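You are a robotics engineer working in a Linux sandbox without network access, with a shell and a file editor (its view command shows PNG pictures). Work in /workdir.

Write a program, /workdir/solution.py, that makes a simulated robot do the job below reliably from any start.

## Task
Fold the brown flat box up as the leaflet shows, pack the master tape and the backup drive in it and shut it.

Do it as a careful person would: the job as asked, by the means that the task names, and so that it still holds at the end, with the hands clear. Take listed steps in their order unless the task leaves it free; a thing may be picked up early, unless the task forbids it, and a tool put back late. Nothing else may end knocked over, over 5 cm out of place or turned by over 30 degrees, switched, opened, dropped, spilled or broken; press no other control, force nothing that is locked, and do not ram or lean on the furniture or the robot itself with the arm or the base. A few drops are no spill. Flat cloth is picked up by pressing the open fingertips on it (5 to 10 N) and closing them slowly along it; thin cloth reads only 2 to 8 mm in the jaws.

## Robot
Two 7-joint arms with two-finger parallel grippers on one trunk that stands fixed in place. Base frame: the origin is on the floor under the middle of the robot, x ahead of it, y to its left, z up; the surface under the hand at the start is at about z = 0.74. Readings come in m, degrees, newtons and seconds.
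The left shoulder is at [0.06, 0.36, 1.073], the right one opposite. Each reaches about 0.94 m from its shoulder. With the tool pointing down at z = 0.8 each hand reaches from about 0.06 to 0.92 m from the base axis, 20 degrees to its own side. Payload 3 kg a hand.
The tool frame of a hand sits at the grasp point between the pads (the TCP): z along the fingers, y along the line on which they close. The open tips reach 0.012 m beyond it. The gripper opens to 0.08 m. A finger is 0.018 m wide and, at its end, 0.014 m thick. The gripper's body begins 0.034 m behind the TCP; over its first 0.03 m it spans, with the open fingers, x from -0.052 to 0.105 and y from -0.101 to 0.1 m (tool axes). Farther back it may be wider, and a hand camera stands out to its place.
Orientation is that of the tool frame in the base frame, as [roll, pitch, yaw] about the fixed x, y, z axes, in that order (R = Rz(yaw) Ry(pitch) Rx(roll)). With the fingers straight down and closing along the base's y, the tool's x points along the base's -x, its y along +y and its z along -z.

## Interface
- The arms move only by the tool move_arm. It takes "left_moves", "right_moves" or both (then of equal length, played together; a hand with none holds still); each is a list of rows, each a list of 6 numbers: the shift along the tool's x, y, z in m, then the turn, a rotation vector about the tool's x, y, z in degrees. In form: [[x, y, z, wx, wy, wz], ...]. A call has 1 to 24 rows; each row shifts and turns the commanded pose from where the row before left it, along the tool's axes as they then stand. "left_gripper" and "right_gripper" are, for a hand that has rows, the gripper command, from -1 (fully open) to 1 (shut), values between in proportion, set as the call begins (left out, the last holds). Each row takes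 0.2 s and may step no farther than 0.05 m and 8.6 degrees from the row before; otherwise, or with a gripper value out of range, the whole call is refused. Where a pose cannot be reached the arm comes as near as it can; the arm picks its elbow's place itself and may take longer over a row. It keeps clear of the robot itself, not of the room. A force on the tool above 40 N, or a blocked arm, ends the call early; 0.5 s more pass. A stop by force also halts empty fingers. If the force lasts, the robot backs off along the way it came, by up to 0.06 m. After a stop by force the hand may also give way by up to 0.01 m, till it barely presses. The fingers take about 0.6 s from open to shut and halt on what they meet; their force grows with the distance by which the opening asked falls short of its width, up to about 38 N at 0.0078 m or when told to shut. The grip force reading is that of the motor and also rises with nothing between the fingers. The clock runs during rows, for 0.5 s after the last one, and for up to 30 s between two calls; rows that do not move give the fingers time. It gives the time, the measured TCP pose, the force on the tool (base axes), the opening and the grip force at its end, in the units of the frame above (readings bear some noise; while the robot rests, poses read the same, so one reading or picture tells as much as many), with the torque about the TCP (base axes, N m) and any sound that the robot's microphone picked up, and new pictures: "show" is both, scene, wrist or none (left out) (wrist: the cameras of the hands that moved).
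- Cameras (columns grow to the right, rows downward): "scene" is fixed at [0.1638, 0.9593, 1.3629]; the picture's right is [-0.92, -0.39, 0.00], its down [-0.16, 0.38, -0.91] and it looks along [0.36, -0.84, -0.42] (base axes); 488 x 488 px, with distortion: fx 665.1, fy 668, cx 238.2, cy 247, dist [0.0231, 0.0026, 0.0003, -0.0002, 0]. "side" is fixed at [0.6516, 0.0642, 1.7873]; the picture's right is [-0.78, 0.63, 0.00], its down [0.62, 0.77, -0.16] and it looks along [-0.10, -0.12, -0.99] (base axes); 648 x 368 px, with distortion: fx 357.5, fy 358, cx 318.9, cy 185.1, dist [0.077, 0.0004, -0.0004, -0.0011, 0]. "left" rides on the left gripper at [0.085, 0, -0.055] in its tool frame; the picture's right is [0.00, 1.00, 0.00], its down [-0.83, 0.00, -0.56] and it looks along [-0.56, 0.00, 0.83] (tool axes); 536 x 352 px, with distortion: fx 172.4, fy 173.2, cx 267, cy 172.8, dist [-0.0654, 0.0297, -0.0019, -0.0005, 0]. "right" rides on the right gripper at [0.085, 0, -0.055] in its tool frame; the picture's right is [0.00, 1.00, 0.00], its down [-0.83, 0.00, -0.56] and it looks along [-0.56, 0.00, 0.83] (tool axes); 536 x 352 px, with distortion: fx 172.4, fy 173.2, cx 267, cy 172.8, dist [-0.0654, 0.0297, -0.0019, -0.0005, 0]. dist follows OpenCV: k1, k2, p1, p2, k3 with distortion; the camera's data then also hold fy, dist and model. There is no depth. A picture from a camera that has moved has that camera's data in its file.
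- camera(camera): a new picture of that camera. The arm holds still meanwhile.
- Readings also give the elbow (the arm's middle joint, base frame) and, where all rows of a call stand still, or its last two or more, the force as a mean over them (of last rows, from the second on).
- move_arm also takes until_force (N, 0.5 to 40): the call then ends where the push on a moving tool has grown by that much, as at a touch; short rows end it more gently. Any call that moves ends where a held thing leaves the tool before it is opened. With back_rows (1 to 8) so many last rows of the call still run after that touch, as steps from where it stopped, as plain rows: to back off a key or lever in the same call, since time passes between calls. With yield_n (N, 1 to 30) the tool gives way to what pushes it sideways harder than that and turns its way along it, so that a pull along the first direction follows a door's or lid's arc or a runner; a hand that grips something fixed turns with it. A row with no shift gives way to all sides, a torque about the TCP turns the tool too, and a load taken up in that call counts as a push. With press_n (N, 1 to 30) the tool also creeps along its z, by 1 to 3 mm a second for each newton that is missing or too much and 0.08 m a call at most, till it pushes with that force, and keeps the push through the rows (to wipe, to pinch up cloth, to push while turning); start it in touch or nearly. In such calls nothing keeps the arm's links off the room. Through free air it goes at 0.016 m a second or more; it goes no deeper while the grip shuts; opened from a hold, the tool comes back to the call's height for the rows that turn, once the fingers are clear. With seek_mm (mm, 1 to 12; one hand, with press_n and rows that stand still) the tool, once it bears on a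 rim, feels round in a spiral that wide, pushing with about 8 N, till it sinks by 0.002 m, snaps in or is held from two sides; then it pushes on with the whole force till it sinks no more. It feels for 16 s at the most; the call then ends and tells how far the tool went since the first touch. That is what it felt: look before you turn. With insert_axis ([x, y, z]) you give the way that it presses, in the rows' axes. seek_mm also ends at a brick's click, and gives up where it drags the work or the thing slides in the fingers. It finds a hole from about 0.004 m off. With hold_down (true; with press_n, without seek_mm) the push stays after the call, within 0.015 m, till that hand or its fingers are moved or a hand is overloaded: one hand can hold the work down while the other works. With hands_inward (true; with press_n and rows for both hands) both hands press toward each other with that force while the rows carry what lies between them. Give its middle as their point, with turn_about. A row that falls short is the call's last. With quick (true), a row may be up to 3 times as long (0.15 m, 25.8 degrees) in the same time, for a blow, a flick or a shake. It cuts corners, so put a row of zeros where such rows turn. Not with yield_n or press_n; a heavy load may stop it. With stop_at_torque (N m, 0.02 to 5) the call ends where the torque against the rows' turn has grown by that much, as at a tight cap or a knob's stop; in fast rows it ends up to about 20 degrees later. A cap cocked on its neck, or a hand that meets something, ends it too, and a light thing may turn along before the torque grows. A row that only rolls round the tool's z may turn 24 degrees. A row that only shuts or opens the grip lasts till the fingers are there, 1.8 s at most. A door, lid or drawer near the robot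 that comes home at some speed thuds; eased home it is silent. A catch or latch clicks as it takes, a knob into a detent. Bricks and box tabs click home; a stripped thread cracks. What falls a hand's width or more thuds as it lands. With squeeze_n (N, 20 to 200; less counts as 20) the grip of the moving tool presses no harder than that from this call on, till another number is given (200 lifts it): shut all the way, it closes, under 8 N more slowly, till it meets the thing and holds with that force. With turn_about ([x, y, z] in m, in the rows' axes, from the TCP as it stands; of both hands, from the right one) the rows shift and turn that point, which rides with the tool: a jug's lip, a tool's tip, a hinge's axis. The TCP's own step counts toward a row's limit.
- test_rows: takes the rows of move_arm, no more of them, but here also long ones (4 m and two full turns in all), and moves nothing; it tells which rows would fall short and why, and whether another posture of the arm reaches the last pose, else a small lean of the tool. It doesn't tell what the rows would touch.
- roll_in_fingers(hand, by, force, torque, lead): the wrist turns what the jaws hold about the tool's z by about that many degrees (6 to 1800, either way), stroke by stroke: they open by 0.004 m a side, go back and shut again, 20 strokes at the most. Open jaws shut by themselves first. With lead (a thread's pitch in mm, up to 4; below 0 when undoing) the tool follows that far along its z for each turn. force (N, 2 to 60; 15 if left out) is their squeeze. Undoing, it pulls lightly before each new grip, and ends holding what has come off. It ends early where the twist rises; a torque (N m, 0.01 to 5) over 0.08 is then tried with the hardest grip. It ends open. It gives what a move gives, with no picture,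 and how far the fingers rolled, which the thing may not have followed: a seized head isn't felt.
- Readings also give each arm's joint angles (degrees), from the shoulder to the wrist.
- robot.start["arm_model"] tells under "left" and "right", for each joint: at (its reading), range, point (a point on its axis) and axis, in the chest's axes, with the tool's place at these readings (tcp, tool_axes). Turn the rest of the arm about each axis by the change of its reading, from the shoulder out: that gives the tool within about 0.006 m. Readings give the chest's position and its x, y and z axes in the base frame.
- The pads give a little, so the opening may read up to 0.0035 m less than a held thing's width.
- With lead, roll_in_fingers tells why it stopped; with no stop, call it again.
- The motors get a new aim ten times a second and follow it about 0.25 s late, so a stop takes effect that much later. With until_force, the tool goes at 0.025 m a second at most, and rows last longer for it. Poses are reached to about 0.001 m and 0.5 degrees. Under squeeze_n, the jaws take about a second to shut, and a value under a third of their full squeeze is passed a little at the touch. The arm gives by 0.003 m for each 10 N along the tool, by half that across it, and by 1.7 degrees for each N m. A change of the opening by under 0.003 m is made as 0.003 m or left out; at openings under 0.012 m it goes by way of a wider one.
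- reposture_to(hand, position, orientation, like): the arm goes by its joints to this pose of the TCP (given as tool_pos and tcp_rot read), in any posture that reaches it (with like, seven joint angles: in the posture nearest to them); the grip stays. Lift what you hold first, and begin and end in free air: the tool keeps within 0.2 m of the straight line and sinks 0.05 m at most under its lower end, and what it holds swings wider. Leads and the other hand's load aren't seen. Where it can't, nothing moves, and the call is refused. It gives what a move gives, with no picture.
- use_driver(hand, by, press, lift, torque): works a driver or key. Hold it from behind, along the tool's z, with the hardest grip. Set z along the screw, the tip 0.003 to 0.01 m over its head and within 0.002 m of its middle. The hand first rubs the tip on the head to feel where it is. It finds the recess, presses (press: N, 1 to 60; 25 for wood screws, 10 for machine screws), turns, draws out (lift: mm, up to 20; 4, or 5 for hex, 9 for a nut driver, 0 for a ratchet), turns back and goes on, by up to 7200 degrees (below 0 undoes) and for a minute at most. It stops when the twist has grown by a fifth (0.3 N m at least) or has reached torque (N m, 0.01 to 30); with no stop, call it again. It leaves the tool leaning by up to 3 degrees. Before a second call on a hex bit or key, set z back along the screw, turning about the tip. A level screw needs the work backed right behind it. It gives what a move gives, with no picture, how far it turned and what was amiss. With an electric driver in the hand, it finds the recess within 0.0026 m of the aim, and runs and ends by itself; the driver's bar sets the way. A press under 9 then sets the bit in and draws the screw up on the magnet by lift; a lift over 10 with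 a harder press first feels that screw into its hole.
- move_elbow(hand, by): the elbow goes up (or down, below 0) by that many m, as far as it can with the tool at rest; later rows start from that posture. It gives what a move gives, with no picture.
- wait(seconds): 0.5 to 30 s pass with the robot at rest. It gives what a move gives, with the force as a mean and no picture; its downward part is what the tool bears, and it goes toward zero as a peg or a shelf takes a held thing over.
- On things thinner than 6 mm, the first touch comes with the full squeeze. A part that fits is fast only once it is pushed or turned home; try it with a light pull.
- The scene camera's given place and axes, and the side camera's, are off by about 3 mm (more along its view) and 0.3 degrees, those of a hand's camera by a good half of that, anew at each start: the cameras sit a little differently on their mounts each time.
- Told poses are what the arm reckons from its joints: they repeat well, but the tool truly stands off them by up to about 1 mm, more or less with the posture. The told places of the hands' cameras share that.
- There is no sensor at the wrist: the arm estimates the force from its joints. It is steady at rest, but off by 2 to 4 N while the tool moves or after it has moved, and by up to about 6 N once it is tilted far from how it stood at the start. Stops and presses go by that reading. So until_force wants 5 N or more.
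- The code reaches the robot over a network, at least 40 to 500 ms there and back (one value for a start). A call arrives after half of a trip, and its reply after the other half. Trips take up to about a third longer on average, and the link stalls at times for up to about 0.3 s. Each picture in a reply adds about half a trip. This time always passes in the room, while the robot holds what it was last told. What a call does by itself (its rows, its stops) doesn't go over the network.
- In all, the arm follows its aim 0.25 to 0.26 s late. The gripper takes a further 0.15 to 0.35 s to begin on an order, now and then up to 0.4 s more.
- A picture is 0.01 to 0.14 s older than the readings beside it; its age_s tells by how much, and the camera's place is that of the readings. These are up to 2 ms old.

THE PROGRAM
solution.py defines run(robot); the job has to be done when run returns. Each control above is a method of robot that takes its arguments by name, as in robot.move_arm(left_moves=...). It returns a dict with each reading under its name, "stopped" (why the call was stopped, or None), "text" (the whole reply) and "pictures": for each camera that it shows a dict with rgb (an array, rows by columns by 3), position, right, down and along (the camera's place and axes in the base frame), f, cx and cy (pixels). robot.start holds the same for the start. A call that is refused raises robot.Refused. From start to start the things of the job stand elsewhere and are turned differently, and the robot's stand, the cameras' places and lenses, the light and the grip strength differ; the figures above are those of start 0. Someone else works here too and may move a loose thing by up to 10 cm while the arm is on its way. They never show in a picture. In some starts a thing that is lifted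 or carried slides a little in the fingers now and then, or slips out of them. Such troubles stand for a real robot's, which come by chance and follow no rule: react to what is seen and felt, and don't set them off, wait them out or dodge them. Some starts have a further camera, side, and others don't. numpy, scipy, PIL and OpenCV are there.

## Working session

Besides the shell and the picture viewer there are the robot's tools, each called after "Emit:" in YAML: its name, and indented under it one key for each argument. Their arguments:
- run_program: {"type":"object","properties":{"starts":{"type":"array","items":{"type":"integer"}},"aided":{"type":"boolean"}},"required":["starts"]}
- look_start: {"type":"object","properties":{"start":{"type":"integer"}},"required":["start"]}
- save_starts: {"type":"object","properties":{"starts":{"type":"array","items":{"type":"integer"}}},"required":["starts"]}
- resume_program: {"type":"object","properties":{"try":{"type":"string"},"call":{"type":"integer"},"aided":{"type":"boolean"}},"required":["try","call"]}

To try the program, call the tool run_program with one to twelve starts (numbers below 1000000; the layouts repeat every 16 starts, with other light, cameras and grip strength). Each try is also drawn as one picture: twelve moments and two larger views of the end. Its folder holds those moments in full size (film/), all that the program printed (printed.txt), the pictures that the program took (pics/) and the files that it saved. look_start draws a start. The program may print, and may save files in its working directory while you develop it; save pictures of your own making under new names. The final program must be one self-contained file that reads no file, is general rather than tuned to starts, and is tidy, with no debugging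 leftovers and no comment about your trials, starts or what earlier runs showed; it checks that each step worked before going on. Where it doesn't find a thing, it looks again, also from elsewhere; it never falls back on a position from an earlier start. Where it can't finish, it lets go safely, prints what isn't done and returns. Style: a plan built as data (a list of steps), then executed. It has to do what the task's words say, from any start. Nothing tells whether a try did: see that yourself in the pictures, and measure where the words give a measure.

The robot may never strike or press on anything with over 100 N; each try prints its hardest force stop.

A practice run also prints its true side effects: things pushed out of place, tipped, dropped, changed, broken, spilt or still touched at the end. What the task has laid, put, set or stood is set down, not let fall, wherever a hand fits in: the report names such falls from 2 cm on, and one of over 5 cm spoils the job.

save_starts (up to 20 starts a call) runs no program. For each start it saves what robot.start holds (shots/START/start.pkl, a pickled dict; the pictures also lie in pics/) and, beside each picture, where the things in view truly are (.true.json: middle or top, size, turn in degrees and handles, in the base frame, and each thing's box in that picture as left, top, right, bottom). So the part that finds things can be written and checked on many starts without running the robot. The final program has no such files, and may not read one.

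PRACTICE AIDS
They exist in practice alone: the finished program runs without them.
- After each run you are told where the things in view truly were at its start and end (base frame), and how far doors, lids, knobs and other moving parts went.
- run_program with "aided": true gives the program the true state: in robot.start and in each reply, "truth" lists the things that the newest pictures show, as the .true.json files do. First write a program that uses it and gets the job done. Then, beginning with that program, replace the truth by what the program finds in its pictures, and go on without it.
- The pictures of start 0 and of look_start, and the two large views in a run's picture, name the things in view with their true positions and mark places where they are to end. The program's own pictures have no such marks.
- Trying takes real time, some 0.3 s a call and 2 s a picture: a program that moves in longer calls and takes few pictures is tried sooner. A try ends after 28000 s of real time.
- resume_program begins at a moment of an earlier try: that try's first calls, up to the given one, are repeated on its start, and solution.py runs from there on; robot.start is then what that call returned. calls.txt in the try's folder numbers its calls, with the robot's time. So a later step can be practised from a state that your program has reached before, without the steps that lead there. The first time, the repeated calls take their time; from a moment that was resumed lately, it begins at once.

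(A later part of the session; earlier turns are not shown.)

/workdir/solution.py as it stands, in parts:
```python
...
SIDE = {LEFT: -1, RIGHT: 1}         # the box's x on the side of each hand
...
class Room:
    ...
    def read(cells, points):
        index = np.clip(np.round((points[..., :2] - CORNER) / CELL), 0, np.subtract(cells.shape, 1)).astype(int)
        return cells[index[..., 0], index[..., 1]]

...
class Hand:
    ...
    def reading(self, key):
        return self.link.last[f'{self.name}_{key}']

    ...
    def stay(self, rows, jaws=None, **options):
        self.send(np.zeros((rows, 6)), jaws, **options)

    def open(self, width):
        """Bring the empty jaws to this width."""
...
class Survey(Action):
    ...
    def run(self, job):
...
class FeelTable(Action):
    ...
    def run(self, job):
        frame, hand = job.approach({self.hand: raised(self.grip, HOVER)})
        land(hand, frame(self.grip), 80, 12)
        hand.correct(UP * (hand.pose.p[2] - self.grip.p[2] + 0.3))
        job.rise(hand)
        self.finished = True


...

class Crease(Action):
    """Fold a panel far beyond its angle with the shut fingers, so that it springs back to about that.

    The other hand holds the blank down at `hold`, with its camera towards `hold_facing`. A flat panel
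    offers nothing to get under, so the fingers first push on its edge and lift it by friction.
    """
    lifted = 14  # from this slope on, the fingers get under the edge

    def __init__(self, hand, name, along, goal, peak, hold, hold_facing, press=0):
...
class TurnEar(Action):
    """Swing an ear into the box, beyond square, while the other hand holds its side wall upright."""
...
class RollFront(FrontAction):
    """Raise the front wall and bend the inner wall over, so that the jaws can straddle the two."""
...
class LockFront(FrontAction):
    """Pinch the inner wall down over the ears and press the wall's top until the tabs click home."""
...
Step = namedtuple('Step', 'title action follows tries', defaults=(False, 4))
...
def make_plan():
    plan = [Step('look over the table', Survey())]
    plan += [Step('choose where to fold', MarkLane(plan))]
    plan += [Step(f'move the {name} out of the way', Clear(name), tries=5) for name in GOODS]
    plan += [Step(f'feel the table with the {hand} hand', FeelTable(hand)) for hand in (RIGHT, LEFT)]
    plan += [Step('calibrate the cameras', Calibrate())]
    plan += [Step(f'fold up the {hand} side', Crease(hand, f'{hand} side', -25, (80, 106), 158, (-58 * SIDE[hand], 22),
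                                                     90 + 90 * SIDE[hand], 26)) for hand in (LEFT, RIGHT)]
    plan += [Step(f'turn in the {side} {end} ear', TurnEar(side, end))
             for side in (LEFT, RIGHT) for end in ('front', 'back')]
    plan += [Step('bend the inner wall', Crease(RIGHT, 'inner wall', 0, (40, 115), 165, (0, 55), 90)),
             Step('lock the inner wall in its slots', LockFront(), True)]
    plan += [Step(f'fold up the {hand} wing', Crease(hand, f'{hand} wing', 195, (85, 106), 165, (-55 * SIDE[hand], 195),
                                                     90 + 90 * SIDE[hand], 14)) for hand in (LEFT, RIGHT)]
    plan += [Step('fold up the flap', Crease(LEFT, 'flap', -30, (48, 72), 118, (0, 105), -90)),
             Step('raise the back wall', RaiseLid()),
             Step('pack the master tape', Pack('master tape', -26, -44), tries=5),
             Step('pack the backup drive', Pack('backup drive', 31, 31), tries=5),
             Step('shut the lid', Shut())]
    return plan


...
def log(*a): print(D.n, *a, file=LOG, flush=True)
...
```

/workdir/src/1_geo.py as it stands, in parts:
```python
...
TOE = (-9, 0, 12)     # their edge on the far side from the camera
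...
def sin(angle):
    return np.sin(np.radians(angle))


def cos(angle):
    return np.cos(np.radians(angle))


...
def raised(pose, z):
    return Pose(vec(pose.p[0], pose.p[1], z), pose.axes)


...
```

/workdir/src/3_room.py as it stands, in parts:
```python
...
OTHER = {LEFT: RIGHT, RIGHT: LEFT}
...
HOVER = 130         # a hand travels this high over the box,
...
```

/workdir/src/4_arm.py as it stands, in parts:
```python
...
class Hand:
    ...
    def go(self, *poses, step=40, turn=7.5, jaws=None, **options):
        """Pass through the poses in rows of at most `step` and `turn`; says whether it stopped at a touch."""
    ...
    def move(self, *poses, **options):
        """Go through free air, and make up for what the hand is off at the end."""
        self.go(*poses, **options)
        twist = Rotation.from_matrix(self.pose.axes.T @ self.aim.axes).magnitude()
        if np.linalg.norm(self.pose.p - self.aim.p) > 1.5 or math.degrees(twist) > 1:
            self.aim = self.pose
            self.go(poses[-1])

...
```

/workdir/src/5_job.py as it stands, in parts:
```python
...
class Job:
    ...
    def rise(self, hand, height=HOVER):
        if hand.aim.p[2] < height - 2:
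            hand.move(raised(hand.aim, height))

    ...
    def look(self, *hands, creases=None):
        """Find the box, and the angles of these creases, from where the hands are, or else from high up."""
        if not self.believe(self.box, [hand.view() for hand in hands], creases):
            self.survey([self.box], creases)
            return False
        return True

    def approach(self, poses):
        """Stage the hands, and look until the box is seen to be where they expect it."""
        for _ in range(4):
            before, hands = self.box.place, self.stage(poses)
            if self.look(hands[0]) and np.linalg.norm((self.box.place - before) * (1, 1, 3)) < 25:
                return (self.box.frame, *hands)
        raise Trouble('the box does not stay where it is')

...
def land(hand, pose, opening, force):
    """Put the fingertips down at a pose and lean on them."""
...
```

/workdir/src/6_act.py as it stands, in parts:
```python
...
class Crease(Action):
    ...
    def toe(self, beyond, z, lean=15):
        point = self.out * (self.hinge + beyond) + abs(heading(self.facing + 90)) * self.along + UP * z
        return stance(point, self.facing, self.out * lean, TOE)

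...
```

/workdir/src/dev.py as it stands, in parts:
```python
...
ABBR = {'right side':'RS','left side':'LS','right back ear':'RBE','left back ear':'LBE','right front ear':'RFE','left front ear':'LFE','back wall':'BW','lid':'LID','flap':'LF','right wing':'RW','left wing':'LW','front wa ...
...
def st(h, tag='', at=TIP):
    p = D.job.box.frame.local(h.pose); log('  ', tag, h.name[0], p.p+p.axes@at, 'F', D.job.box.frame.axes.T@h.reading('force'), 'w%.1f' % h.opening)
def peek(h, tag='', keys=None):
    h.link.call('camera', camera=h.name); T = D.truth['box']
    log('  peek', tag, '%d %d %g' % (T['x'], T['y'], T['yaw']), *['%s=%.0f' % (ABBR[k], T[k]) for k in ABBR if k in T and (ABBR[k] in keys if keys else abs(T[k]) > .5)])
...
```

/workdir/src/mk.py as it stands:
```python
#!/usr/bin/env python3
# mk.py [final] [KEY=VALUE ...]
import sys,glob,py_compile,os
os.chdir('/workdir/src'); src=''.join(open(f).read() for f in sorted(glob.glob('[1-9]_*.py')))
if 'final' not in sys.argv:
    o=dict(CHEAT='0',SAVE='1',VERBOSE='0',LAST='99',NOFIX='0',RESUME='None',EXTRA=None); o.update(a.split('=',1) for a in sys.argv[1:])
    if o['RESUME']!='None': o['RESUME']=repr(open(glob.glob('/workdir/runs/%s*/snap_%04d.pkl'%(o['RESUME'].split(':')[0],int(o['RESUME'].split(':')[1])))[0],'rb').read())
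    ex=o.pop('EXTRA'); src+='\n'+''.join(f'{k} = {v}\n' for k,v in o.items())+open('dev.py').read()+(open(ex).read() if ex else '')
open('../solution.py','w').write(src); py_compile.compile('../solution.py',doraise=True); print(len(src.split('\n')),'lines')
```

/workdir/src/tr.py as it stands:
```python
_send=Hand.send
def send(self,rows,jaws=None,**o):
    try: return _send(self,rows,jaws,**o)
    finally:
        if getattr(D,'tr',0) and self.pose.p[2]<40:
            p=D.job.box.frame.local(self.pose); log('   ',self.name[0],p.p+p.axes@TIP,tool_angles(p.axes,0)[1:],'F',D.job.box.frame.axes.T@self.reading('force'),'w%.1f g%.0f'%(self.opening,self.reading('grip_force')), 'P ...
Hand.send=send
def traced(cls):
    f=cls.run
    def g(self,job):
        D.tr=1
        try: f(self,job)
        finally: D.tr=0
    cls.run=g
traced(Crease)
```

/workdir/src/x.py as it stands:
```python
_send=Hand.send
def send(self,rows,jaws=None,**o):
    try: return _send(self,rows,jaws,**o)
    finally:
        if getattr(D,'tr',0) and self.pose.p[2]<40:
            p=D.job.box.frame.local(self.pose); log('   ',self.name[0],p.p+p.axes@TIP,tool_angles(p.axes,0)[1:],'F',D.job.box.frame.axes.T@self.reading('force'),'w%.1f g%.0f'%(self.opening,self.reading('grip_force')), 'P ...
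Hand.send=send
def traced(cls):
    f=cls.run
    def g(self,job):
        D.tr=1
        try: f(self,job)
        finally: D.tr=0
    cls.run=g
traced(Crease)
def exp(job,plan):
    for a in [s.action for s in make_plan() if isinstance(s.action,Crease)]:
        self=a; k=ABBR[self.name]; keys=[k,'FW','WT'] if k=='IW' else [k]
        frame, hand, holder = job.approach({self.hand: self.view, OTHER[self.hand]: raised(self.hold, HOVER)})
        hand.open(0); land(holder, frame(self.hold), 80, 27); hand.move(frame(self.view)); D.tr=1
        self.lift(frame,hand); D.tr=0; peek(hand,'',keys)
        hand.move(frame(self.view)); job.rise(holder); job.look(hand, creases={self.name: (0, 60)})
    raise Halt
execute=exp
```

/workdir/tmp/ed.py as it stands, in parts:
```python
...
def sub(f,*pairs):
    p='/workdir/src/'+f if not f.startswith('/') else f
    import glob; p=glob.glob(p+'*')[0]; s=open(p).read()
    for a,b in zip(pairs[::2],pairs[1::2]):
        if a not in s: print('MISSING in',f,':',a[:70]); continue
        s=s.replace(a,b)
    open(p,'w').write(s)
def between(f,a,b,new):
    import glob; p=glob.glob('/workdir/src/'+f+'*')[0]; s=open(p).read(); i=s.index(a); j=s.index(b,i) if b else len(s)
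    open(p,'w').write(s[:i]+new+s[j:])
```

```bash
cd /workdir; awk '/^class PanelAction/,/^class TurnEar/' runs/065_start7/solution.py; grep -n "def " dev/ops.py; ls runs | tail -15; cat tmp/ed.py
```

```text
class PanelAction(Action):
    """Work on one panel whose parent lies flat, at the place `along` its crease."""

    def __init__(self, hand, name, along, goal):
        self.hand, self.name, self.along, self.goal = hand, name, along, {name: goal}
        self.panel = PANELS[name]
        self.out = heading(self.panel.out)
        self.depth = (np.array(self.panel.outline) @ self.out[:2]).max() - self.panel.hinge

    def spot(self, beyond, z):
        return self.out * (self.panel.hinge + beyond) + abs(heading(self.panel.out + 90)) * self.along + UP * z

    def toe(self, beyond, z, lean=15):
        return stance(self.spot(beyond, z), self.panel.out, self.out * lean, TOE)

    def viewpoint(self):
        return raised(self.toe(self.depth + 6, 7), HOVER)


class Pry(PanelAction):
    """Lift the edge of a flat panel off the table, so that a finger fits under it.

    One finger stands on the parent, the other one's pad squeezes the edge, and the hand rolls over
    the standing finger.
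    """

    def __init__(self, hand, name, along, least=16, strokes=(8, 8, 8, 6)):
        super().__init__(hand, name, along, (least, 180))
        self.strokes = strokes
        facing = -90 if self.panel.out in (0, 180) else 90 - 90 * SIDE[hand]
        self.start = stance(self.spot(self.depth - 35, 1.5), facing, self.out * 2.4)
        rolled = stance(self.spot(self.depth - 45, 20), facing, self.out * -28)
        self.view = front_view() if name == 'inner wall' else self.viewpoint()
        self.stances = [(hand, self.start), (hand, rolled), (hand, self.view)]
        self.feet = [self.spot(self.depth - 65, 0)[:2], (0, 30)]

    def run(self, job):
        frame, hand = job.approach({self.hand: raised(self.start, HOVER)})
        hand.open(80)
        start = frame(self.start)
        hand.move(raised(start, hand.aim.p[2]), raised(start, start.p[2] + 10))
        hand.touch(18)
        inner = -np.sign(self.start.axes[:, 1] @ self.out)  # the standing finger's side, in the tool's y
        with suppress(Trouble):
            hand.send([[0, inner * 0.002, 0, 0, 0, 0]] * 2, 75, squeeze_n=20)
            hand.send([[0, 0, 0, inner * 1.7, 0, 0]] + [[0] * 6] * 5, press_n=21)
            for count, angle in enumerate(self.strokes):
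                rolls = [0.1, 0.1] + [angle / 4] * 4 if count == 0 else [angle / 3] * 3
                hand.send([[0, 0, 0, inner * roll, 0, 0] for roll in rolls], 0, squeeze_n=20, press_n=21,
                          turn_about=[0, float(inner * (hand.opening / 2 + 4) / 1000), 0.012])
                if hand.reading('grip_force') < 3:
                    break
        with suppress(Trouble):
            hand.shift(-inner * hand.aim.axes[:, 1] * 3 + UP * 10, step=5, jaws=hand.opening + 3)
        away = frame.axes @ self.out
        hand.go(Pose(hand.aim.p + away * 12 + UP * 10, hand.aim.axes),
                Pose(hand.aim.p + away * 16 + UP * 70, hand.aim.axes), step=15)
        job.stage({self.hand: self.view})
        job.look(hand, creases={self.name: (0, 60)})


class Crease(PanelAction):
    """Fold a pried panel far beyond its angle, so that it springs back to about that.

    The other hand holds the parent down at `hold`, with its camera towards `hold_facing`.
    """

    def __init__(self, hand, name, along, goal, peak, hold, hold_facing, press=0):
        super().__init__(hand, name, along, goal)
        self.peak, self.press = peak, press
        self.hold = stance((*hold, 3), hold_facing, heading(hold_facing) * 12, HEEL)
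        self.stances = [(hand, self.toe(self.depth + 6, 7)), (hand, self.arc(peak)), (OTHER[hand], self.hold)]
        self.feet = [self.spot(-30, 0)[:2], self.hold.p[:2]]

    def arc(self, angle):
        radius = self.depth - np.interp(angle, (100, 125, 140), (9, 6, 0))
        return self.toe(radius * cos(angle) + 1.5 * sin(angle) - np.interp(angle, (125, 140), (0, 6)),
                        1.5 + radius * sin(angle) - 1.5 * cos(angle), np.interp(angle, (100, 150), (15, 0)))

    def run(self, job):
        frame, hand, holder = job.approach({self.hand: self.viewpoint(), OTHER[self.hand]: raised(self.hold, HOVER)})
        depth, clear = self.depth, min(75, 0.56 * self.peak - 18)
        hand.open(0)
        land(holder, frame(self.hold), 80, 23)
        hand.move(frame(self.viewpoint()), frame(self.toe(depth + 6, 7)))
        path = [self.toe(depth - 3, 7), self.toe(0.73 * depth, 0.68 * depth - 8)]
        path += [self.arc(angle) for angle in [*np.arange(50, self.peak - 5, 15), self.peak]]
        hand.go(*map(frame, path), step=7)
        if self.press:
            hand.stay(10, press_n=self.press)
        path = [self.arc(angle) for angle in [*np.arange(self.peak - 15, clear, -15), clear]]
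        hand.go(*map(frame, path + [self.toe(depth * cos(clear) + 8, depth + 14)]), step=8)
        hand.move(frame(self.viewpoint()))
        job.rise(holder)
        job.look(hand, creases={self.name: (0, 125)})
        if 45 < job.box.state[self.name] < self.goal[self.name][0]:
            self.peak = min(self.peak + 6, 174)


class TurnEar(Action):
1:def vec(az): return A(cosd(az), sind(az), 0)
2:def ang(b, k):
5:def pry(b, h, X, edge, out, az, N=21, l0=2.4, last=((0, 8, 3), (0, 6, 3))):
11:    def rep(t): h.sync(); st(h, X, t+' %.1f g%.0f' % (np.linalg.norm(unturn(X.R.T@h.R, 0)[1]), h.read('grip_force')))
21:def pry_until(b, h, k, edge, out, az, **kw):
26:def hold(g, X, x, y, lean=12, w=80, z=110):
30:def holdat(g, X, xy, az, lean=12, z=110):
32:def servo(h, pose, cap=33, n=4):
37:def overfold(b, h, X, hinge, out, az, L=43, lean=15, end=160):
39:    def P(r, z): return X.pose(A(*hinge, z)+d*r, az, d[:2]*lean, at)
40:    def arc(t):
49:def ear(b, h, X, s, f, end=168):
51:    def B(e, back=0, z=24):
58:def clamp(g, X, s, y, lean=22, z=90, low=17):
62:def unclamp(g, z=80):
64:def chain(b, h, X, x=45):
65:    def B(y, z, lean, w, back=0): return X.pose((x, y, z), 0, (0, -lean), (0, -(w/2+back), 12))
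75:def aside(h, X, y=0, z=130):
78:def lock(b, h, X, x=45):
79:    def B(y, z, lean, w): return X.pose((x, y, z), 0, (0, -lean), (0, w/2, 12))
80:    def F(t, lean, w, r=36): return B(-76.5-r*cosd(t)-1.5*sind(t), 1.5+r*sind(t)-1.5*cosd(t), lean, w)
89:def lift(b, h, X, x=-20):
90:    def G(a, lean):
97:def lidpt(bw, psi, r, h):
99:def winglift(b, h, X, p0=0, top=122, r=70, x=-83):
100:    def G(a): return X.pose((x, *lidpt(max(0, a-15)*.36 if a > p0 else 0, a, r, 20)), 90, (0, -a*.49), at=(0, 0, 0))
105:def backwall(b, h, X, x=0, y0=250):
106:    def P(y, z): return X.pose((x, y, z), 90, (0, 24), at=C)
107:    def arc(t): return P(74.5+43*cosd(t), 43*sind(t)-7.5) if t < 66 else P(76.5+34*cosd(t)+1.5*sind(t), 1.5+34*sind(t)-1.5*cosd(t))
114:def slide(g, X, Y):
117:def crease(b, h, X, hinge, out, L=43, end=165, press=0):
119:    def P(r, z, lean=15): return X.pose(A(*hinge, z)+d*r, out, d[:2]*lean, C)
120:    def arc(t):
129:def raise_lid(b, h, X, r=70, x=-80.5):
130:    def G(bw, lid): return X.pose((x, *lidpt(bw, bw+lid, r, 20)), 90, (0, -(bw+lid)*.48), at=(0, 0, 0))
135:def item(b, name):
139:def pack(b, h, X, name, x):
147:def shut(b, h, g, X, x=0):
148:    def H(B, s, lean, back=0): return X.pose((x, 76.5+43*cosd(B)+2+back, 1.5+43*sind(B)), 90, (0, lean), at=(-9, 0, 12-s))
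149:    def G(y, z): return X.pose((0, y, z), -90, (0, -38), at=C)
150:    def rep(t): st(h, X, t, C); st(g, X, t, C); look(b, 'side')
062_start13
062_start2
062_start3
062_start4
062_start5
062_start6
062_start7
062_start8
063_start7
064_start7
065_start7
066_start7
067_start7
068_start7
069_start7
import sys
def sub(f,*pairs):
    p='/workdir/src/'+f if not f.startswith('/') else f
    import glob; p=glob.glob(p+'*')[0]; s=open(p).read()
    for a,b in zip(pairs[::2],pairs[1::2]):
        if a not in s: print('MISSING in',f,':',a[:70]); continue
        s=s.replace(a,b)
    open(p,'w').write(s)
def between(f,a,b,new):
    import glob; p=glob.glob('/workdir/src/'+f+'*')[0]; s=open(p).read(); i=s.index(a); j=s.index(b,i) if b else len(s)
    open(p,'w').write(s[:i]+new+s[j:])
```

```bash
cd /workdir; cat src/2_see.py
```

```text
# ------------------------------------------------------------------------------------------ seeing

CELL = 4  # the table is mapped in cells of this size, from this corner on
CORNER = vec(100, -1000)
GRID = np.stack(np.meshgrid(np.arange(100, 1150, CELL), np.arange(-1000, 800, CELL), indexing='ij'), -1)
CONTRAST = vec(2.5, 2.5, 0.8)  # hue counts for more than brightness, which shadows change


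def grid_at(z):
    return np.dstack([GRID, np.full(GRID.shape[:2], z)])


def fill_hull(image, points, value=1):
    hull = cv2.convexHull(np.round(np.clip(points, -9999, 9999) * 16).astype(np.int32))
    cv2.fillConvexPoly(image, hull, value, shift=4)


class Lens:
    """What is learnt about a hand's camera: how it sits on its mount and how it shows the table."""

    def __init__(self):
        self.mount = np.zeros(6)  # a shift and a turn, in the camera's axes
        self.table_colour = None

    def colours(self, rgb):
        red, green, blue = np.log(cv2.GaussianBlur(rgb.astype(np.float32), (0, 0), 0.7) + 3).transpose(2, 0, 1)
        image = np.dstack([red - green, blue - green, (red + green) / 2])
        if self.table_colour is None:
            pixels = image.reshape(-1, 3)
            greenness = -pixels[:, :2].sum(1)
            colour = np.median(pixels[greenness > np.percentile(greenness, 85)], 0)
            for _ in range(4):
                colour = np.median(pixels[np.linalg.norm(pixels[:, :2] - colour[:2], axis=1) < 0.08], 0)
            self.table_colour = colour
        return image - self.table_colour


class View:
    """One picture of a hand's camera. Pixels that show the hand itself are blanked."""

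    def __init__(self, picture, lens, tool, opening):
        self.picture, self.lens, self.f = picture, lens, picture['f']
        self.image = lens.colours(np.asarray(picture['rgb']))
        hand = np.zeros(self.image.shape[:2], np.uint8)
        for side in (-1, 1):
            finger = [(x, side * (opening / 2 + y), z) for x in (-12, 12)
                      for y, z in ((-2, 14), (17, 14), (-2, -12), (42, -35), (8, -35))]
            fill_hull(hand, self.pixels(tool.p + finger @ tool.axes.T))
        hand[int(self.pixels(tool.p + tool.axes @ (22, 0, -33))[1]):] = 1
        smooth = cv2.GaussianBlur(self.image, (0, 0), 0.8)
        self.kinds = np.linalg.norm(smooth[:, :, None, :2] - COLOURS[:, :2], axis=3).argmin(2)
        self.blank = hand > 0
        speck = abs(smooth[..., 2] - cv2.medianBlur(smooth[..., 2].copy(), 5)) > 0.06
        self.bare = (np.linalg.norm(smooth[..., :2], axis=2) < 0.09) & ~speck & ~self.blank
        self.image[self.blank] = np.nan

    def camera(self, mount=None):
        mount = self.lens.mount if mount is None else mount
        axes = np.array([self.picture[key] for key in ('right', 'down', 'along')]).T
        return self.picture['position'] + axes @ mount[:3], axes @ rotation(mount[3:])

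    def pixels(self, points):
        eye, axes = self.camera()
        x, y, z = np.moveaxis((points - eye) @ axes, -1, 0)
        x, y = (np.clip(v / np.maximum(z, 1e-3), -9, 9) for v in (x, y))
        k1, k2, p1, p2, k3 = self.picture.get('dist', [0] * 5)
        r = x * x + y * y
        scale = 1 + r * (k1 + r * (k2 + r * k3))
        u = self.picture['cx'] + self.f * (x * scale + 2 * p1 * x * y + p2 * (r + 2 * x * x))
        v = self.picture['cy'] + self.picture.get('fy', self.f) * (y * scale + p1 * (r + 2 * y * y) + 2 * p2 * x * y)
        return np.where(((z > 0) & (r < 9))[..., None], np.stack([u, v], -1), -99).astype(np.float32)

    def sample(self, image, points):
        return cv2.remap(image, self.pixels(points), None, cv2.INTER_LINEAR, borderValue=(np.nan,) * 4)

    def likeness(self, shows, points):
        """How much the picture speaks for a thing at each point, from 0 to 1; NaN where it isn't seen."""
        return self.sample(np.where(self.blank, np.nan, shows[self.kinds]).astype(np.float32), points)


# Edges that a view should show: which rim points, the ray to the edge that was found near each, the
# direction across it, how far off it lay in pixels, how strong it is and how much it counts.
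Edges = namedtuple('Edges', 'which rays across offset strength weight')


def find_edges(thing, state, view, panels, window, ground):
    """Look for the edges of these panels within `window` pixels of where the state puts them."""
    which = np.flatnonzero(panels[thing.owner])
    points, tangents = thing.rim(state, which)
    eye, axes = view.camera()
    rays, distance = unit(points - eye), np.linalg.norm(points - eye, axis=1)
    across = unit(np.cross(tangents, rays))
    length = np.linalg.norm(view.pixels(points + 3 * tangents) - view.pixels(points - 3 * tangents), axis=1)
    near, before = thing.cast(state, eye, rays - across * 0.7 / view.f, ground)
    far, after = thing.cast(state, eye, rays + across * 0.7 / view.f, ground)
    change = (after - before) * CONTRAST
    size = np.linalg.norm(change, axis=1)
    offsets = np.arange(-window - 1, window + 1.1, 0.5)
    profile = view.sample(view.image, eye + rays[:, None] + across[:, None] * offsets[:, None] / view.f)
    slope = np.einsum('nsk,nk->ns', profile[:, 4:] - profile[:, :-4], change * CONTRAST)
    slope, offsets = slope / np.maximum(size, 0.5)[:, None] ** 2, offsets[2:-2]
    shown = (size > 0.2) & (np.minimum(near, far) > distance - 4) & np.isfinite(slope[:, len(offsets) // 2])
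    slope = np.nan_to_num(slope[shown])
    best = (slope * np.exp(-0.5 * (offsets / window) ** 2)).argmax(1)
    peak = np.maximum(slope, 1e-6) ** 3 * (abs(offsets - offsets[best, None]) < 1.6)
    offset = peak @ offsets / peak.sum(1)
    rays = rays[shown] + across[shown] * offset[:, None] / view.f
    across = unit(across[shown] - rays * (offset / view.f)[:, None])
    strength = np.clip(slope[np.arange(len(best)), best] / 0.4, 0, 1)
    weight = np.minimum(size / 0.6, 1) ** 2 * np.minimum(length / 5, 1)
    return Edges(which[shown], rays @ axes, across @ axes, offset, strength, weight[shown])


def fit(thing, state, views, spread, panels, windows, ground=TABLE, lens=None):
    """Move the keys of `spread` (and the mount of `lens`) until the edges of `panels` match the views."""
    keys = list(spread)
    start = vec(*[state[key] for key in keys], *(lens.mount if lens else ()))
    sigma = vec(*spread.values(), *((2, 2, 2, 0.2, 0.2, 0.2) if lens else ()))
    values = start.copy()

    def misses(values, found):
        trial, mount = {**state, **dict(zip(keys, values))}, values[len(keys):] if lens else None
        out = []
        for view, edges in zip(views, found):
            eye, axes = view.camera(mount)
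            rays = unit(thing.rim(trial, edges.which)[0] - eye) @ axes
            out.append((rays * edges.across).sum(1) * view.f)
        return np.concatenate(out)

    for window in windows:
        found = [find_edges(thing, state, view, panels, window, ground) for view in views]
        trust = np.concatenate([edges.weight * edges.strength ** 2 for edges in found])
        miss = misses(values, found)
        jacobian = np.array([misses(values + step, found) - miss for step in np.eye(len(values)) * 0.01]).T / 0.01
        step = np.zeros(len(values))
        for scale in (window, window / 2, window / 4, max(window / 8, 0.5)):
            weight = 0.4 * trust / (1 + ((miss + jacobian @ step) / scale) ** 2)
            step = -np.linalg.solve((jacobian.T * weight) @ jacobian + np.diag(sigma ** -2),
                                    (jacobian.T * weight) @ miss + (values - start) / sigma ** 2)
        values += step
        state = {**state, **dict(zip(keys, values))}
        if lens:
            lens.mount = values[len(keys):].copy()
    return state


def support(thing, state, views, panels, ground=TABLE):
    """How much edge the views bear out, and how much they should show."""
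    found = [find_edges(thing, state, view, panels, 2, ground) for view in views]
    return vec(sum(edges.weight @ (edges.strength * np.exp(-(edges.offset / 2) ** 2)) for edges in found),
               sum(edges.weight.sum() for edges in found))


def search(thing, state, views, yaws, radius):
    """The state, within `radius` of the given one, whose silhouette best matches the views' colours."""
    half = int(max(np.linalg.norm(c[:, :2], axis=1).max() for c in thing.corners) / CELL) + 8
    plane, here = state['z'] + thing.thickness, vec(state['x'], state['y'])
    maps = [np.nan_to_num(view.likeness(thing.shows, grid_at(plane)) - 0.4) for view in views]
    best, top = state, -np.inf
    for yaw in yaws:
        score, hulls = 0, thing.hulls({**state, 'yaw': yaw})
        for view, seen in zip(views, maps):
            eye, shape = view.camera()[0], np.zeros((2 * half + 1,) * 2, np.uint8)
            for hull in hulls:
                shadow = eye + (hull - eye) * ((eye[2] - plane) / np.maximum(eye[2] - hull[:, 2:], 20))
                fill_hull(shape, (shadow[:, 1::-1] - here[::-1]) / CELL + half)
            ring = cv2.dilate(shape, np.ones((7, 7), np.uint8)) - shape
            score = score + cv2.filter2D(seen, -1, shape / (shape.sum() + 1) - ring / (ring.sum() + 1))
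        score[np.linalg.norm(GRID - here, axis=2) > radius] = -np.inf
        if score.max() > top:
            top, (x, y) = score.max(), GRID.reshape(-1, 2)[score.argmax()]
            best = {**state, 'x': x, 'y': y, 'yaw': yaw}
    return best


def recognise(thing, views, creases=None, radius=120, turn=24, ground=TABLE):
    """The state that the views show, and the share of its edges that they bear out.

    `creases` gives the range of each crease whose angle is in doubt.
    """
    creases, state = creases or {}, thing.state
    loose = thing.hanging_on(creases)
    everything = np.ones_like(loose)
    place = {'x': 10, 'y': 10, 'yaw': 5}

    def best(states, panels):
        return max(states, key=lambda s: support(thing, s, views, panels, ground) @ (1, -0.3))

    starts = [state, search(thing, state, views, state['yaw'] + np.arange(-turn, turn + 1, 6), radius)]
    state = best([fit(thing, s, views, place, ~loose, (10, 6, 3, 2), ground) for s in starts], ~loose)
    if creases:
        angles = dict.fromkeys(creases, 20)
        tries = itertools.product(*[np.linspace(a, b, 2 + int((b - a) / 14)) for a, b in creases.values()])
        state = best([fit(thing, {**state, **dict(zip(creases, t))}, views, angles, loose, (7, 4, 2), ground)
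                      for t in tries], loose)
        state = fit(thing, state, views, {**place, **angles}, everything, (3, 2), ground)
    borne_out, expected = support(thing, state, views, everything, ground)
    return state, borne_out / max(expected, 12 + len(thing.points) / 60)
```

```bash
cd /workdir/tmp; cat > e1.py <<'EOF'
from ed import *
old=open('/workdir/runs/065_start7/solution.py').read()
blk=old[old.index('class PanelAction'):old.index('class TurnEar')]
between('6_','class Crease(Action)','class TurnEar',blk)
sub('6_',"""            for count, angle in enumerate(self.strokes):
                rolls = [0.1, 0.1] + [angle / 4] * 4 if count == 0 else [angle / 3] * 3
                hand.send([[0, 0, 0, inner * roll, 0, 0] for roll in rolls], 0, squeeze_n=20, press_n=21,
""","""            for _ in range(4):
                hand.stay(2, 0, squeeze_n=20, press_n=21)
                if hand.reading('grip_force') > 10:
                    break
            for angle in self.strokes:
                hand.send([[0, 0, 0, inner * angle / 3, 0, 0]] * 3, 0, squeeze_n=20, press_n=21,
""", "strokes=(8, 8, 8, 6)", "strokes=(8, 8, 5, 3)")
between('7_',"    plan += [Step(f'fold up the {hand} side'","             Step('raise the back wall'","""    for hand, side in SIDE.items():
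        name = f'{hand} side'
        plan += [Step(f'pry up the {name}', Pry(hand, name, 0), tries=6),
                 Step(f'fold up the {name}', Crease(hand, name, -25, (80, 106), 158, (-58 * side, 22), 90 + 90 * side, 26), True)]
    plan += [Step(f'turn in the {side} {end} ear', TurnEar(side, end))
             for side in (LEFT, RIGHT) for end in ('front', 'back')]
    plan += [Step('pry up the inner wall', Pry(RIGHT, 'inner wall', 0, 12), tries=6),
             Step('raise the front wall', RollFront(), True),
             Step('lock the inner wall in its slots', LockFront(), True)]
    for hand, side in SIDE.items():
        name = f'{hand} wing'
        plan += [Step(f'pry up the {name}', Pry(hand, name, 200), tries=6),
                 Step(f'fold up the {name}', Crease(hand, name, 195, (85, 106), 165, (-55 * side, 195), 90 + 90 * side, 14), True)]
    plan += [Step('pry up the flap', Pry(LEFT, 'flap', 0), tries=6),
             Step('fold up the flap', Crease(LEFT, 'flap', -30, (48, 72), 118, (0, 105), -90), True),
""")
EOF
python3 e1.py; grep -n "Pry(" /workdir/runs/065_start7/solution.py
cd ../src; cp tr.py x.py; cat >> x.py <<'EOF'
traced(Pry)
def exp(job,plan):
    for a in [s.action for s in make_plan() if isinstance(s.action,Pry)]:
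        log('==',a.name); a.run(job)
    raise Halt
execute=exp
EOF
./mk.py RESUME=065:71 EXTRA=x.py SAVE=0
```

```text
1003:class Pry(PanelAction):
1446:        plan += [Step(f'pry up the {name}', Pry(hand, name, 0), tries=7),
1450:    plan += [Step('pry up the inner wall', Pry(RIGHT, 'inner wall', 0, least=26), tries=7),
1455:        plan += [Step(f'pry up the {name}', Pry(hand, name, 185, strokes=(8, 8, 8)), tries=7),
1457:    plan += [Step('pry up the flap', Pry(LEFT, 'flap', 0, strokes=(8, 8, 8)), tries=7),
1650 lines
```

Emit:
resume_program:
  try: "069_start7"
  call: 71
  aided: true

```text
start 7: the program ran to its end; ended at 288 s after 86 calls; force stops 2, the hardest at 40 N; side effects: none; picture: runs/070_start7/film.png
truly, at the start (base frame, m): brown flat box middle [0.533, -0.047, 0.741], turned -93.0 degrees; master tape middle [0.555, 0.146, 0.748], turned -15.0 degrees; brown flat box inside top [0.535, -0.047, 0.743], turned -93.0 degrees; backup drive middle [0.78, 0.147, 0.749], turned -132.0 degrees; brown flat box right back ear middle [0.624, -0.16, 0.741], turned to 0.0 degrees (shut 90.0, open 0.0); brown flat box right lid wing middle [0.721, -0.156, 0.741], turned to 0.0 degrees (shut 90.0, open 0.0); brown flat box right side middle [0.527, -0.155, 0.741], turned to 0.0 degrees (shut 90.0, open 0.0); brown flat box back wall middle [0.631, -0.052, 0.741], turned to -0.0 degrees (shut 90.0, open 0.0); brown flat box lid middle [0.724, -0.058, 0.741], turned to 0.0 degrees (shut 90.0, open 0.0); purple strip knob middle [0.508, 0.328, 0.749], turned -110.0 degrees; brown strip knob middle [0.568, 0.276, 0.749], turned -80.0 degrees; brown flat box right front ear middle [0.426, -0.149, 0.741], turned to -0.0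 degrees (shut 90.0, open 0.0); orange fader cap middle [0.568, 0.328, 0.748], turned -105.0 degrees; brown strip knob middle [0.508, 0.38, 0.749], turned -125.0 degrees; brown flat box lid flap middle [0.812, -0.063, 0.741], turned to 0.0 degrees (shut 90.0, open 0.0); red key cap middle [0.568, 0.38, 0.747], turned -78.0 degrees
truly, at the end (base frame, m): brown flat box middle [0.559, -0.069, 0.742], turned -92.0 degrees; master tape middle [0.49, 0.231, 0.748], turned 90.0 degrees; brown flat box inside top [0.56, -0.069, 0.743], turned -92.0 degrees; backup drive middle [0.779, 0.238, 0.749], turned -90.0 degrees; brown flat box right lid wing middle [0.749, -0.175, 0.742], turned to 0.3 degrees (shut 90.0, open 0.0); brown flat box lid middle [0.75, -0.076, 0.741], turned to 0.3 degrees (shut 90.0, open 0.0); brown flat box right back ear middle [0.652, -0.18, 0.745], turned to 0.3 degrees (shut 90.0, open 0.0); brown flat box lid flap middle [0.838, -0.08, 0.742], turned to 0.4 degrees (shut 90.0, open 0.0); brown flat box back wall middle [0.657, -0.073, 0.742], turned to -0.2 degrees (shut 90.0, open 0.0); brown flat box left lid wing middle [0.756, 0.022, 0.742], turned to 0.7 degrees (shut 90.0, open 0.0); brown flat box right side middle [0.555, -0.177, 0.745], turned to 8.7 degrees (shut 90.0, open 0.0); brown flat box left back ear middle [0.66, 0.035, 0.744], turned to 0.0 degrees (shut 90.0, open 0.0); leaflet middle [0.77, -0.454, 0.873], turned -97.0 degrees; brown flat box left side middle [0.563, 0.039, 0.744], turned to 7.4 degrees (shut 90.0, open 0.0); purple strip knob middle [0.508, 0.328, 0.749], turned -110.0 degrees; brown strip knob middle [0.508, 0.38, 0.749], turned -125.0 degrees
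truly, parts that move: brown flat box right back ear turns from 90 (shut) to 0 (open) degrees: 0 at the start, 0 to 0.4 on the way, 0.3 at the end; brown flat box right lid wing turns from 90 (shut) to 0 (open) degrees: 0 at the start, 0 to 0.3 on the way, 0.3 at the end; brown flat box right side turns from 90 (shut) to 0 (open) degrees: 0 at the start, 0 to 28.6 on the way, 8.7 at the end; brown flat box back wall turns from 90 (shut) to 0 (open) degrees: -0 at the start, -0.2 to 0.2 on the way, -0.2 at the end; brown flat box lid turns from 90 (shut) to 0 (open) degrees: 0 at the start, -0.2 to 0.3 on the way, 0.3 at the end; brown flat box right front ear turns from 90 (shut) to 0 (open) degrees: -0 at the start, -0 to 0.4 on the way, 0.3 at the end; brown flat box lid flap turns from 90 (shut) to 0 (open) degrees: 0 at the start, 0 to 0.4 on the way, 0.4 at the end; brown flat box left back ear turns from 90 (shut) to 0 (open) degrees: 0 at the start, 0 to 0.1 on the way, 0 at the end
crash
```

```bash
cd /workdir; ./L
```

```text
== runs/070_start7
71 == left side
76 see box 1 [533 -45 -94] q0.82 err [0.1 1.2 -0.6] 
77 l [-94.1 0.5 11.1] [-2.5 0.3] F [-1.2 1.2 1.4] w79.8 g0 
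78 l [-94.3 -0.1 2 ] [-2.5 0.2] F [-0.6 1.3 1.4] w79.4 g0 
79 l [-90.2 -0.1 2 ] [-2.5 0.3] F [-2.3 -0 1.5] w74.5 g0 
80 l [-89.7 0.5 0.9] [-1.8 -0.4] F [-4.4 -4.2 19.9] w74.5 g0 P
81 l [-92.5 2.6 1.8] [-1.5 -0.2] F [-6.3 0.7 18.9] w40.9 g18 P
82 l [-91.4 3 4.8] [6 -0.3] F [-7.2 -0.1 22.4] w40.6 g19 P
83 l [-90.4 3.3 8.4] [13.8 -0.3] F [-8.2 0.3 26.3] w40.3 g17 P
84 l [-89.5 3.5 11.6] [19.4 -0.4] F [-7.1 3.1 25.1] w38.5 g17 P
85 l [-90.5 3.6 13.5] [22.6 -0.3] F [-6.7 -0.1 18.3] w31.1 g11 P
86 l [-91.5 -0.2 15.4] [23.4 0 ] F [-1.1 1.5 2.5] w33.9 g0 
91 see box 1 [529 -71 -93] q0.88 err [-2 1.3 -0.3] LS 7/7 
91 == right side
95 see box 1 [532 -72 -93] q0.80 err [0.8 -0.5 0.3] 
96 r [94.6 -0.2 11 ] [2.5 0.1] F [-1.5 -1.2 -0.3] w80.1 g0 
97 r [94.4 0.1 1.8] [2.4 -0 ] F [1.5 -1.4 1.2] w80.1 g0 
98 r [90.8 0 2.1] [2.4 -0 ] F [0.5 -2.3 0.1] w74.9 g0 
99 r [89.9 0.4 1.2] [1.7 -0.2] F [4 -6 22.2] w74.9 g0 P
100 r [91.8 1.8 1.6] [1.5 -0.3] F [5.9 -0.2 19.8] w40.9 g17 P
101 r [90.8 1.5 4.8] [-6.2 -0.4] F [7.8 -3 21.9] w40.6 g19 P
102 r [90.1 1.5 8.1] [-13.8 -0.4] F [7.6 -4.9 25.6] w40.3 g18 P
103 r [88.9 1.5 11.7] [-19.2 -0.5] F [7.5 -2.9 25.4] w39.5 g18 P
104 r [89.3 1.7 13.1] [-22.4 -0.2] F [9.2 -3.7 25.4] w37.1 g18 P
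105 r [91.7 0 15.9] [-23.2 -0.1] F [-0.4 -3.3 2.4] w39.9 g0 
111 see box 1 [529 -46 -92] q0.83 err [-1.7 0.2 0.2] RS 7/9 
111 == inner wall
115 see box 1 [529 -44 -92] q0.75 err [-2.3 1.7 0.3] 
117 r [0 -132.6 11.2] [0.1 -2.2] F [-1 -1.3 2.1] w80.1 g0 
118 r [0.4 -132 0.7] [0.1 -2.3] F [-1.2 -2.7 1.5] w80.1 g0 
119 r [0.3 -133.4 1.3] [0 -2.2] F [3.5 -13.1 2.5] w76.6 g5 
120 r [-0.9 -129.8 0.9] [0.2 -1.8] F [2.8 -8.9 21.2] w74.2 g0 P
121 r [-1.9 -131 1.4] [0.2 -1.6] F [-1 -7.7 19.7] w45.8 g19 P
122 r [-2.1 -130.7 5.1] [0.1 6.1] F [2.7 -9.1 26.2] w44.8 g18 P
123 r [-2.2 -128.9 9 ] [0 13.7] F [0.3 -9.8 26.2] w44.1 g19 P
124 r [-2 -128 12.3] [0.1 19 ] F [1.7 -9.1 29.4] w42.7 g18 P
125 r [-1.9 -128.4 14 ] [-0.1 22.6] F [-0.6 -10.3 20.4] w33.3 g14 P
126 r [0.4 -129.9 18.2] [-0 23.3] F [-0.3 -1.4 0.5] w36.4 g0 
131 see box 1 [552 -43 -91] q0.82 err [-3.2 2.3 -0.2] IW -5/2 
131 == left wing
135 see box 1 [558 -43 -91] q0.90 err [3.2 2 -0.3] IW -5/2 
137 l [-80.9 200.7 12 ] [-2.4 0 ] F [-1.4 0.3 1.7] w80.1 g0 
138 l [-80.3 199.6 2.5] [-2.3 0 ] F [-0.6 -0.7 2.2] w79.8 g0 
139 l [-77.2 199.9 2.7] [-2.3 0 ] F [-2.2 0.6 2.4] w74.9 g0 
140 l [-77 201.7 1.7] [-1.6 -0.4] F [-5.3 -6.2 21.7] w74.5 g0 P
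141 l [-79.9 204.6 2.5] [-1.4 -0.4] F [-8.6 -2.1 22.5] w28.7 g19 P
142 l [-78.8 204.8 5.3] [6.4 -0.7] F [-7.8 -0.1 22.3] w27.6 g20 P
143 l [-77.7 205.7 6.9] [11.3 -0.7] F [-5.4 1.4 19 ] w27.3 g18 P
144 l [-77.8 205.7 6.9] [11.3 -0.8] F [-5.5 2.1 19.4] w27.3 g18 P
145 STOP stopped in row 2 (left hand): the force on the tool passed its l
145 l [-74.6 204.5 7 ] [11.2 -0.6] F [-2.2 3 2.3] w10.5 g0 P
146 l [-77.4 205 17.4] [11.1 -0.8] F [-2.3 -0.7 1.4] w13.6 g0 
150 see box 1 [559 -67 -93] q0.92 err [0 2 -0.7] LW -1/1 IW -5/2 
150 == right wing
155 see box 1 [562 -69 -92] q0.90 err [2.7 0 -0.3] IW -5/2 
157 STOP stopped in row 3 (right hand): the force on the tool passed its 
157 Traceback (most recent call last):
 File "solution.py", line 1623, in run
 left = execute(job, plan[first:LAST+1]); snapshot(job, LAST+1-len(left))
 File "solution.py", line 1647, in exp
 log('==',a.name); a.run(job)
 ~~~~~^^^^^
 File "solution.py", line 1640, in g
 try: f(self,job)
 ~^^^^^^^^^^
 File "solution.py", line 1024, in run
 hand.move(raised(start, hand.aim.p[2]), raised(start, start.p[2] + 10))
 ~~~~~~~~~^^^^^^^^^^^^^^^^^^^^^^^^^^^^^^^^^^^^^^^^^^^^^^^^^^^^^^^^^^^^^^
 File "solution.py", line 675, in move
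 self.go(*poses, **options)
 ~~~~~~~^^^^^^^^^^^^^^^^^^^
 File "solution.py", line 665, in go
 if self.send(rows[first:first + 24], jaws, **options):
 ~~~~~~~~~^^^^^^^^^^^^^^^^^^^^^^^^^^^^^^^^^^^^^^^^^
 File "solution.py", line 1631, in send
 try: return _send(self,rows,jaws,**o)
 ~~~~~^^^^^^^^^^^^^^^^^^^^
 File "solution.py", line 650, in send
 raise Trouble(f'the {self.name} hand {stopped}')
<run_path>.Trouble: the right hand stopped in row 3 (right hand): the force on the tool passed its limit at 40 N (the readings are from after the stop); the commanded pos
157 real 99s
```

```bash
cd /workdir; tail -12 runs/070_start7/calls.txt | cut -c1-260; ls runs/070_start7 runs/070_start7/film
```

```text
146 268.8 s move_arm
147 270.7 s move_arm
148 271.6 s move_arm
149 274.8 s reposture_to
150 274.9 s camera
151 276.8 s move_arm
152 280.4 s reposture_to
153 283.6 s reposture_to
154 285.2 s move_arm
155 285.3 s camera
156 287.2 s move_arm
157 288.3 s move_arm
runs/070_start7:
calls.txt
film
film.png
log.txt
pics
printed.txt
solution.py

runs/070_start7/film:
00_135s.png
01_144s.png
02_160s.png
03_172s.png
04_181s.png
05_192s.png
06_214s.png
07_228s.png
08_240s.png
09_254s.png
10_284s.png
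11_288s.png
```

View /workdir/runs/070_start7/film.png

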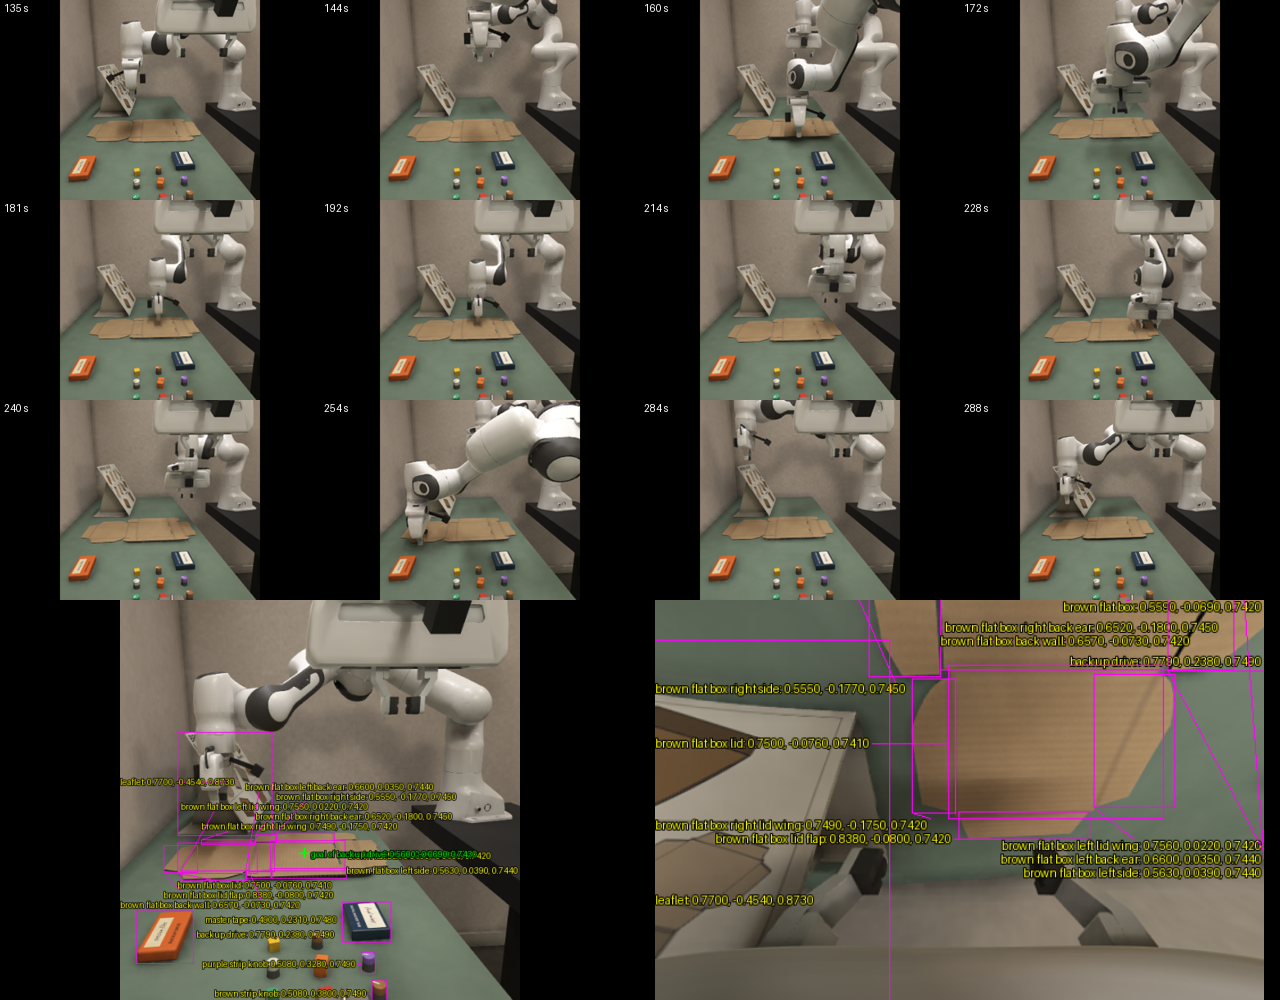

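```bash
cd /workdir/src; cat > x.py <<'EOF'
def lift(job,self,down=28,push=6,lean0=-3,peeks=(10,20,32,45),lean1=10):
    k=ABBR[self.name]; keys=[k,'FW','WT'] if k=='IW' else [k]; L=self.depth
    frame, hand, holder = job.approach({self.hand: self.viewpoint(), OTHER[self.hand]: raised(self.hold, HOVER)})
    hand.open(0); land(holder, frame(self.hold), 80, 27); hand.move(frame(self.viewpoint()))
    hand.move(frame(self.toe(L+5,12,lean0)),frame(self.toe(L+5,1,lean0))); st(hand,'beside',TOE)
    hand.go(frame(self.toe(L-push,1,lean0)),step=5); st(hand,'in',TOE)
    if down: hand.go(frame(self.toe(L-push,1-down/3.3,lean0)),step=3); st(hand,'down',TOE)
    E=lambda a: frame(self.toe((L-push)*cos(a)+1.5*sin(a),(L-push)*sin(a),np.interp(a,(10,45),(lean0,lean1))))
    last=0
    for a in peeks:
        hand.go(*[E(t) for t in np.arange(last+(a-last)/3,a+.1,(a-last)/3)],step=8); last=a; st(hand,'a%d'%a,TOE); peek(hand,'',keys)
    hand.go(frame(self.toe(L+8,36,0)),step=10)
    hand.move(frame(self.viewpoint())); job.rise(holder); job.look(hand, creases={self.name: (0, 60)})
def exp(job,plan):
    C={s.action.name:s.action for s in make_plan() if isinstance(s.action,Crease)}
    for n in ('left side','right side','left wing','flap'):
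        log('==',n); lift(job,C[n])
    raise Halt
execute=exp
EOF
./mk.py RESUME=065:71 EXTRA=x.py SAVE=0
```

```text
1648 lines
```

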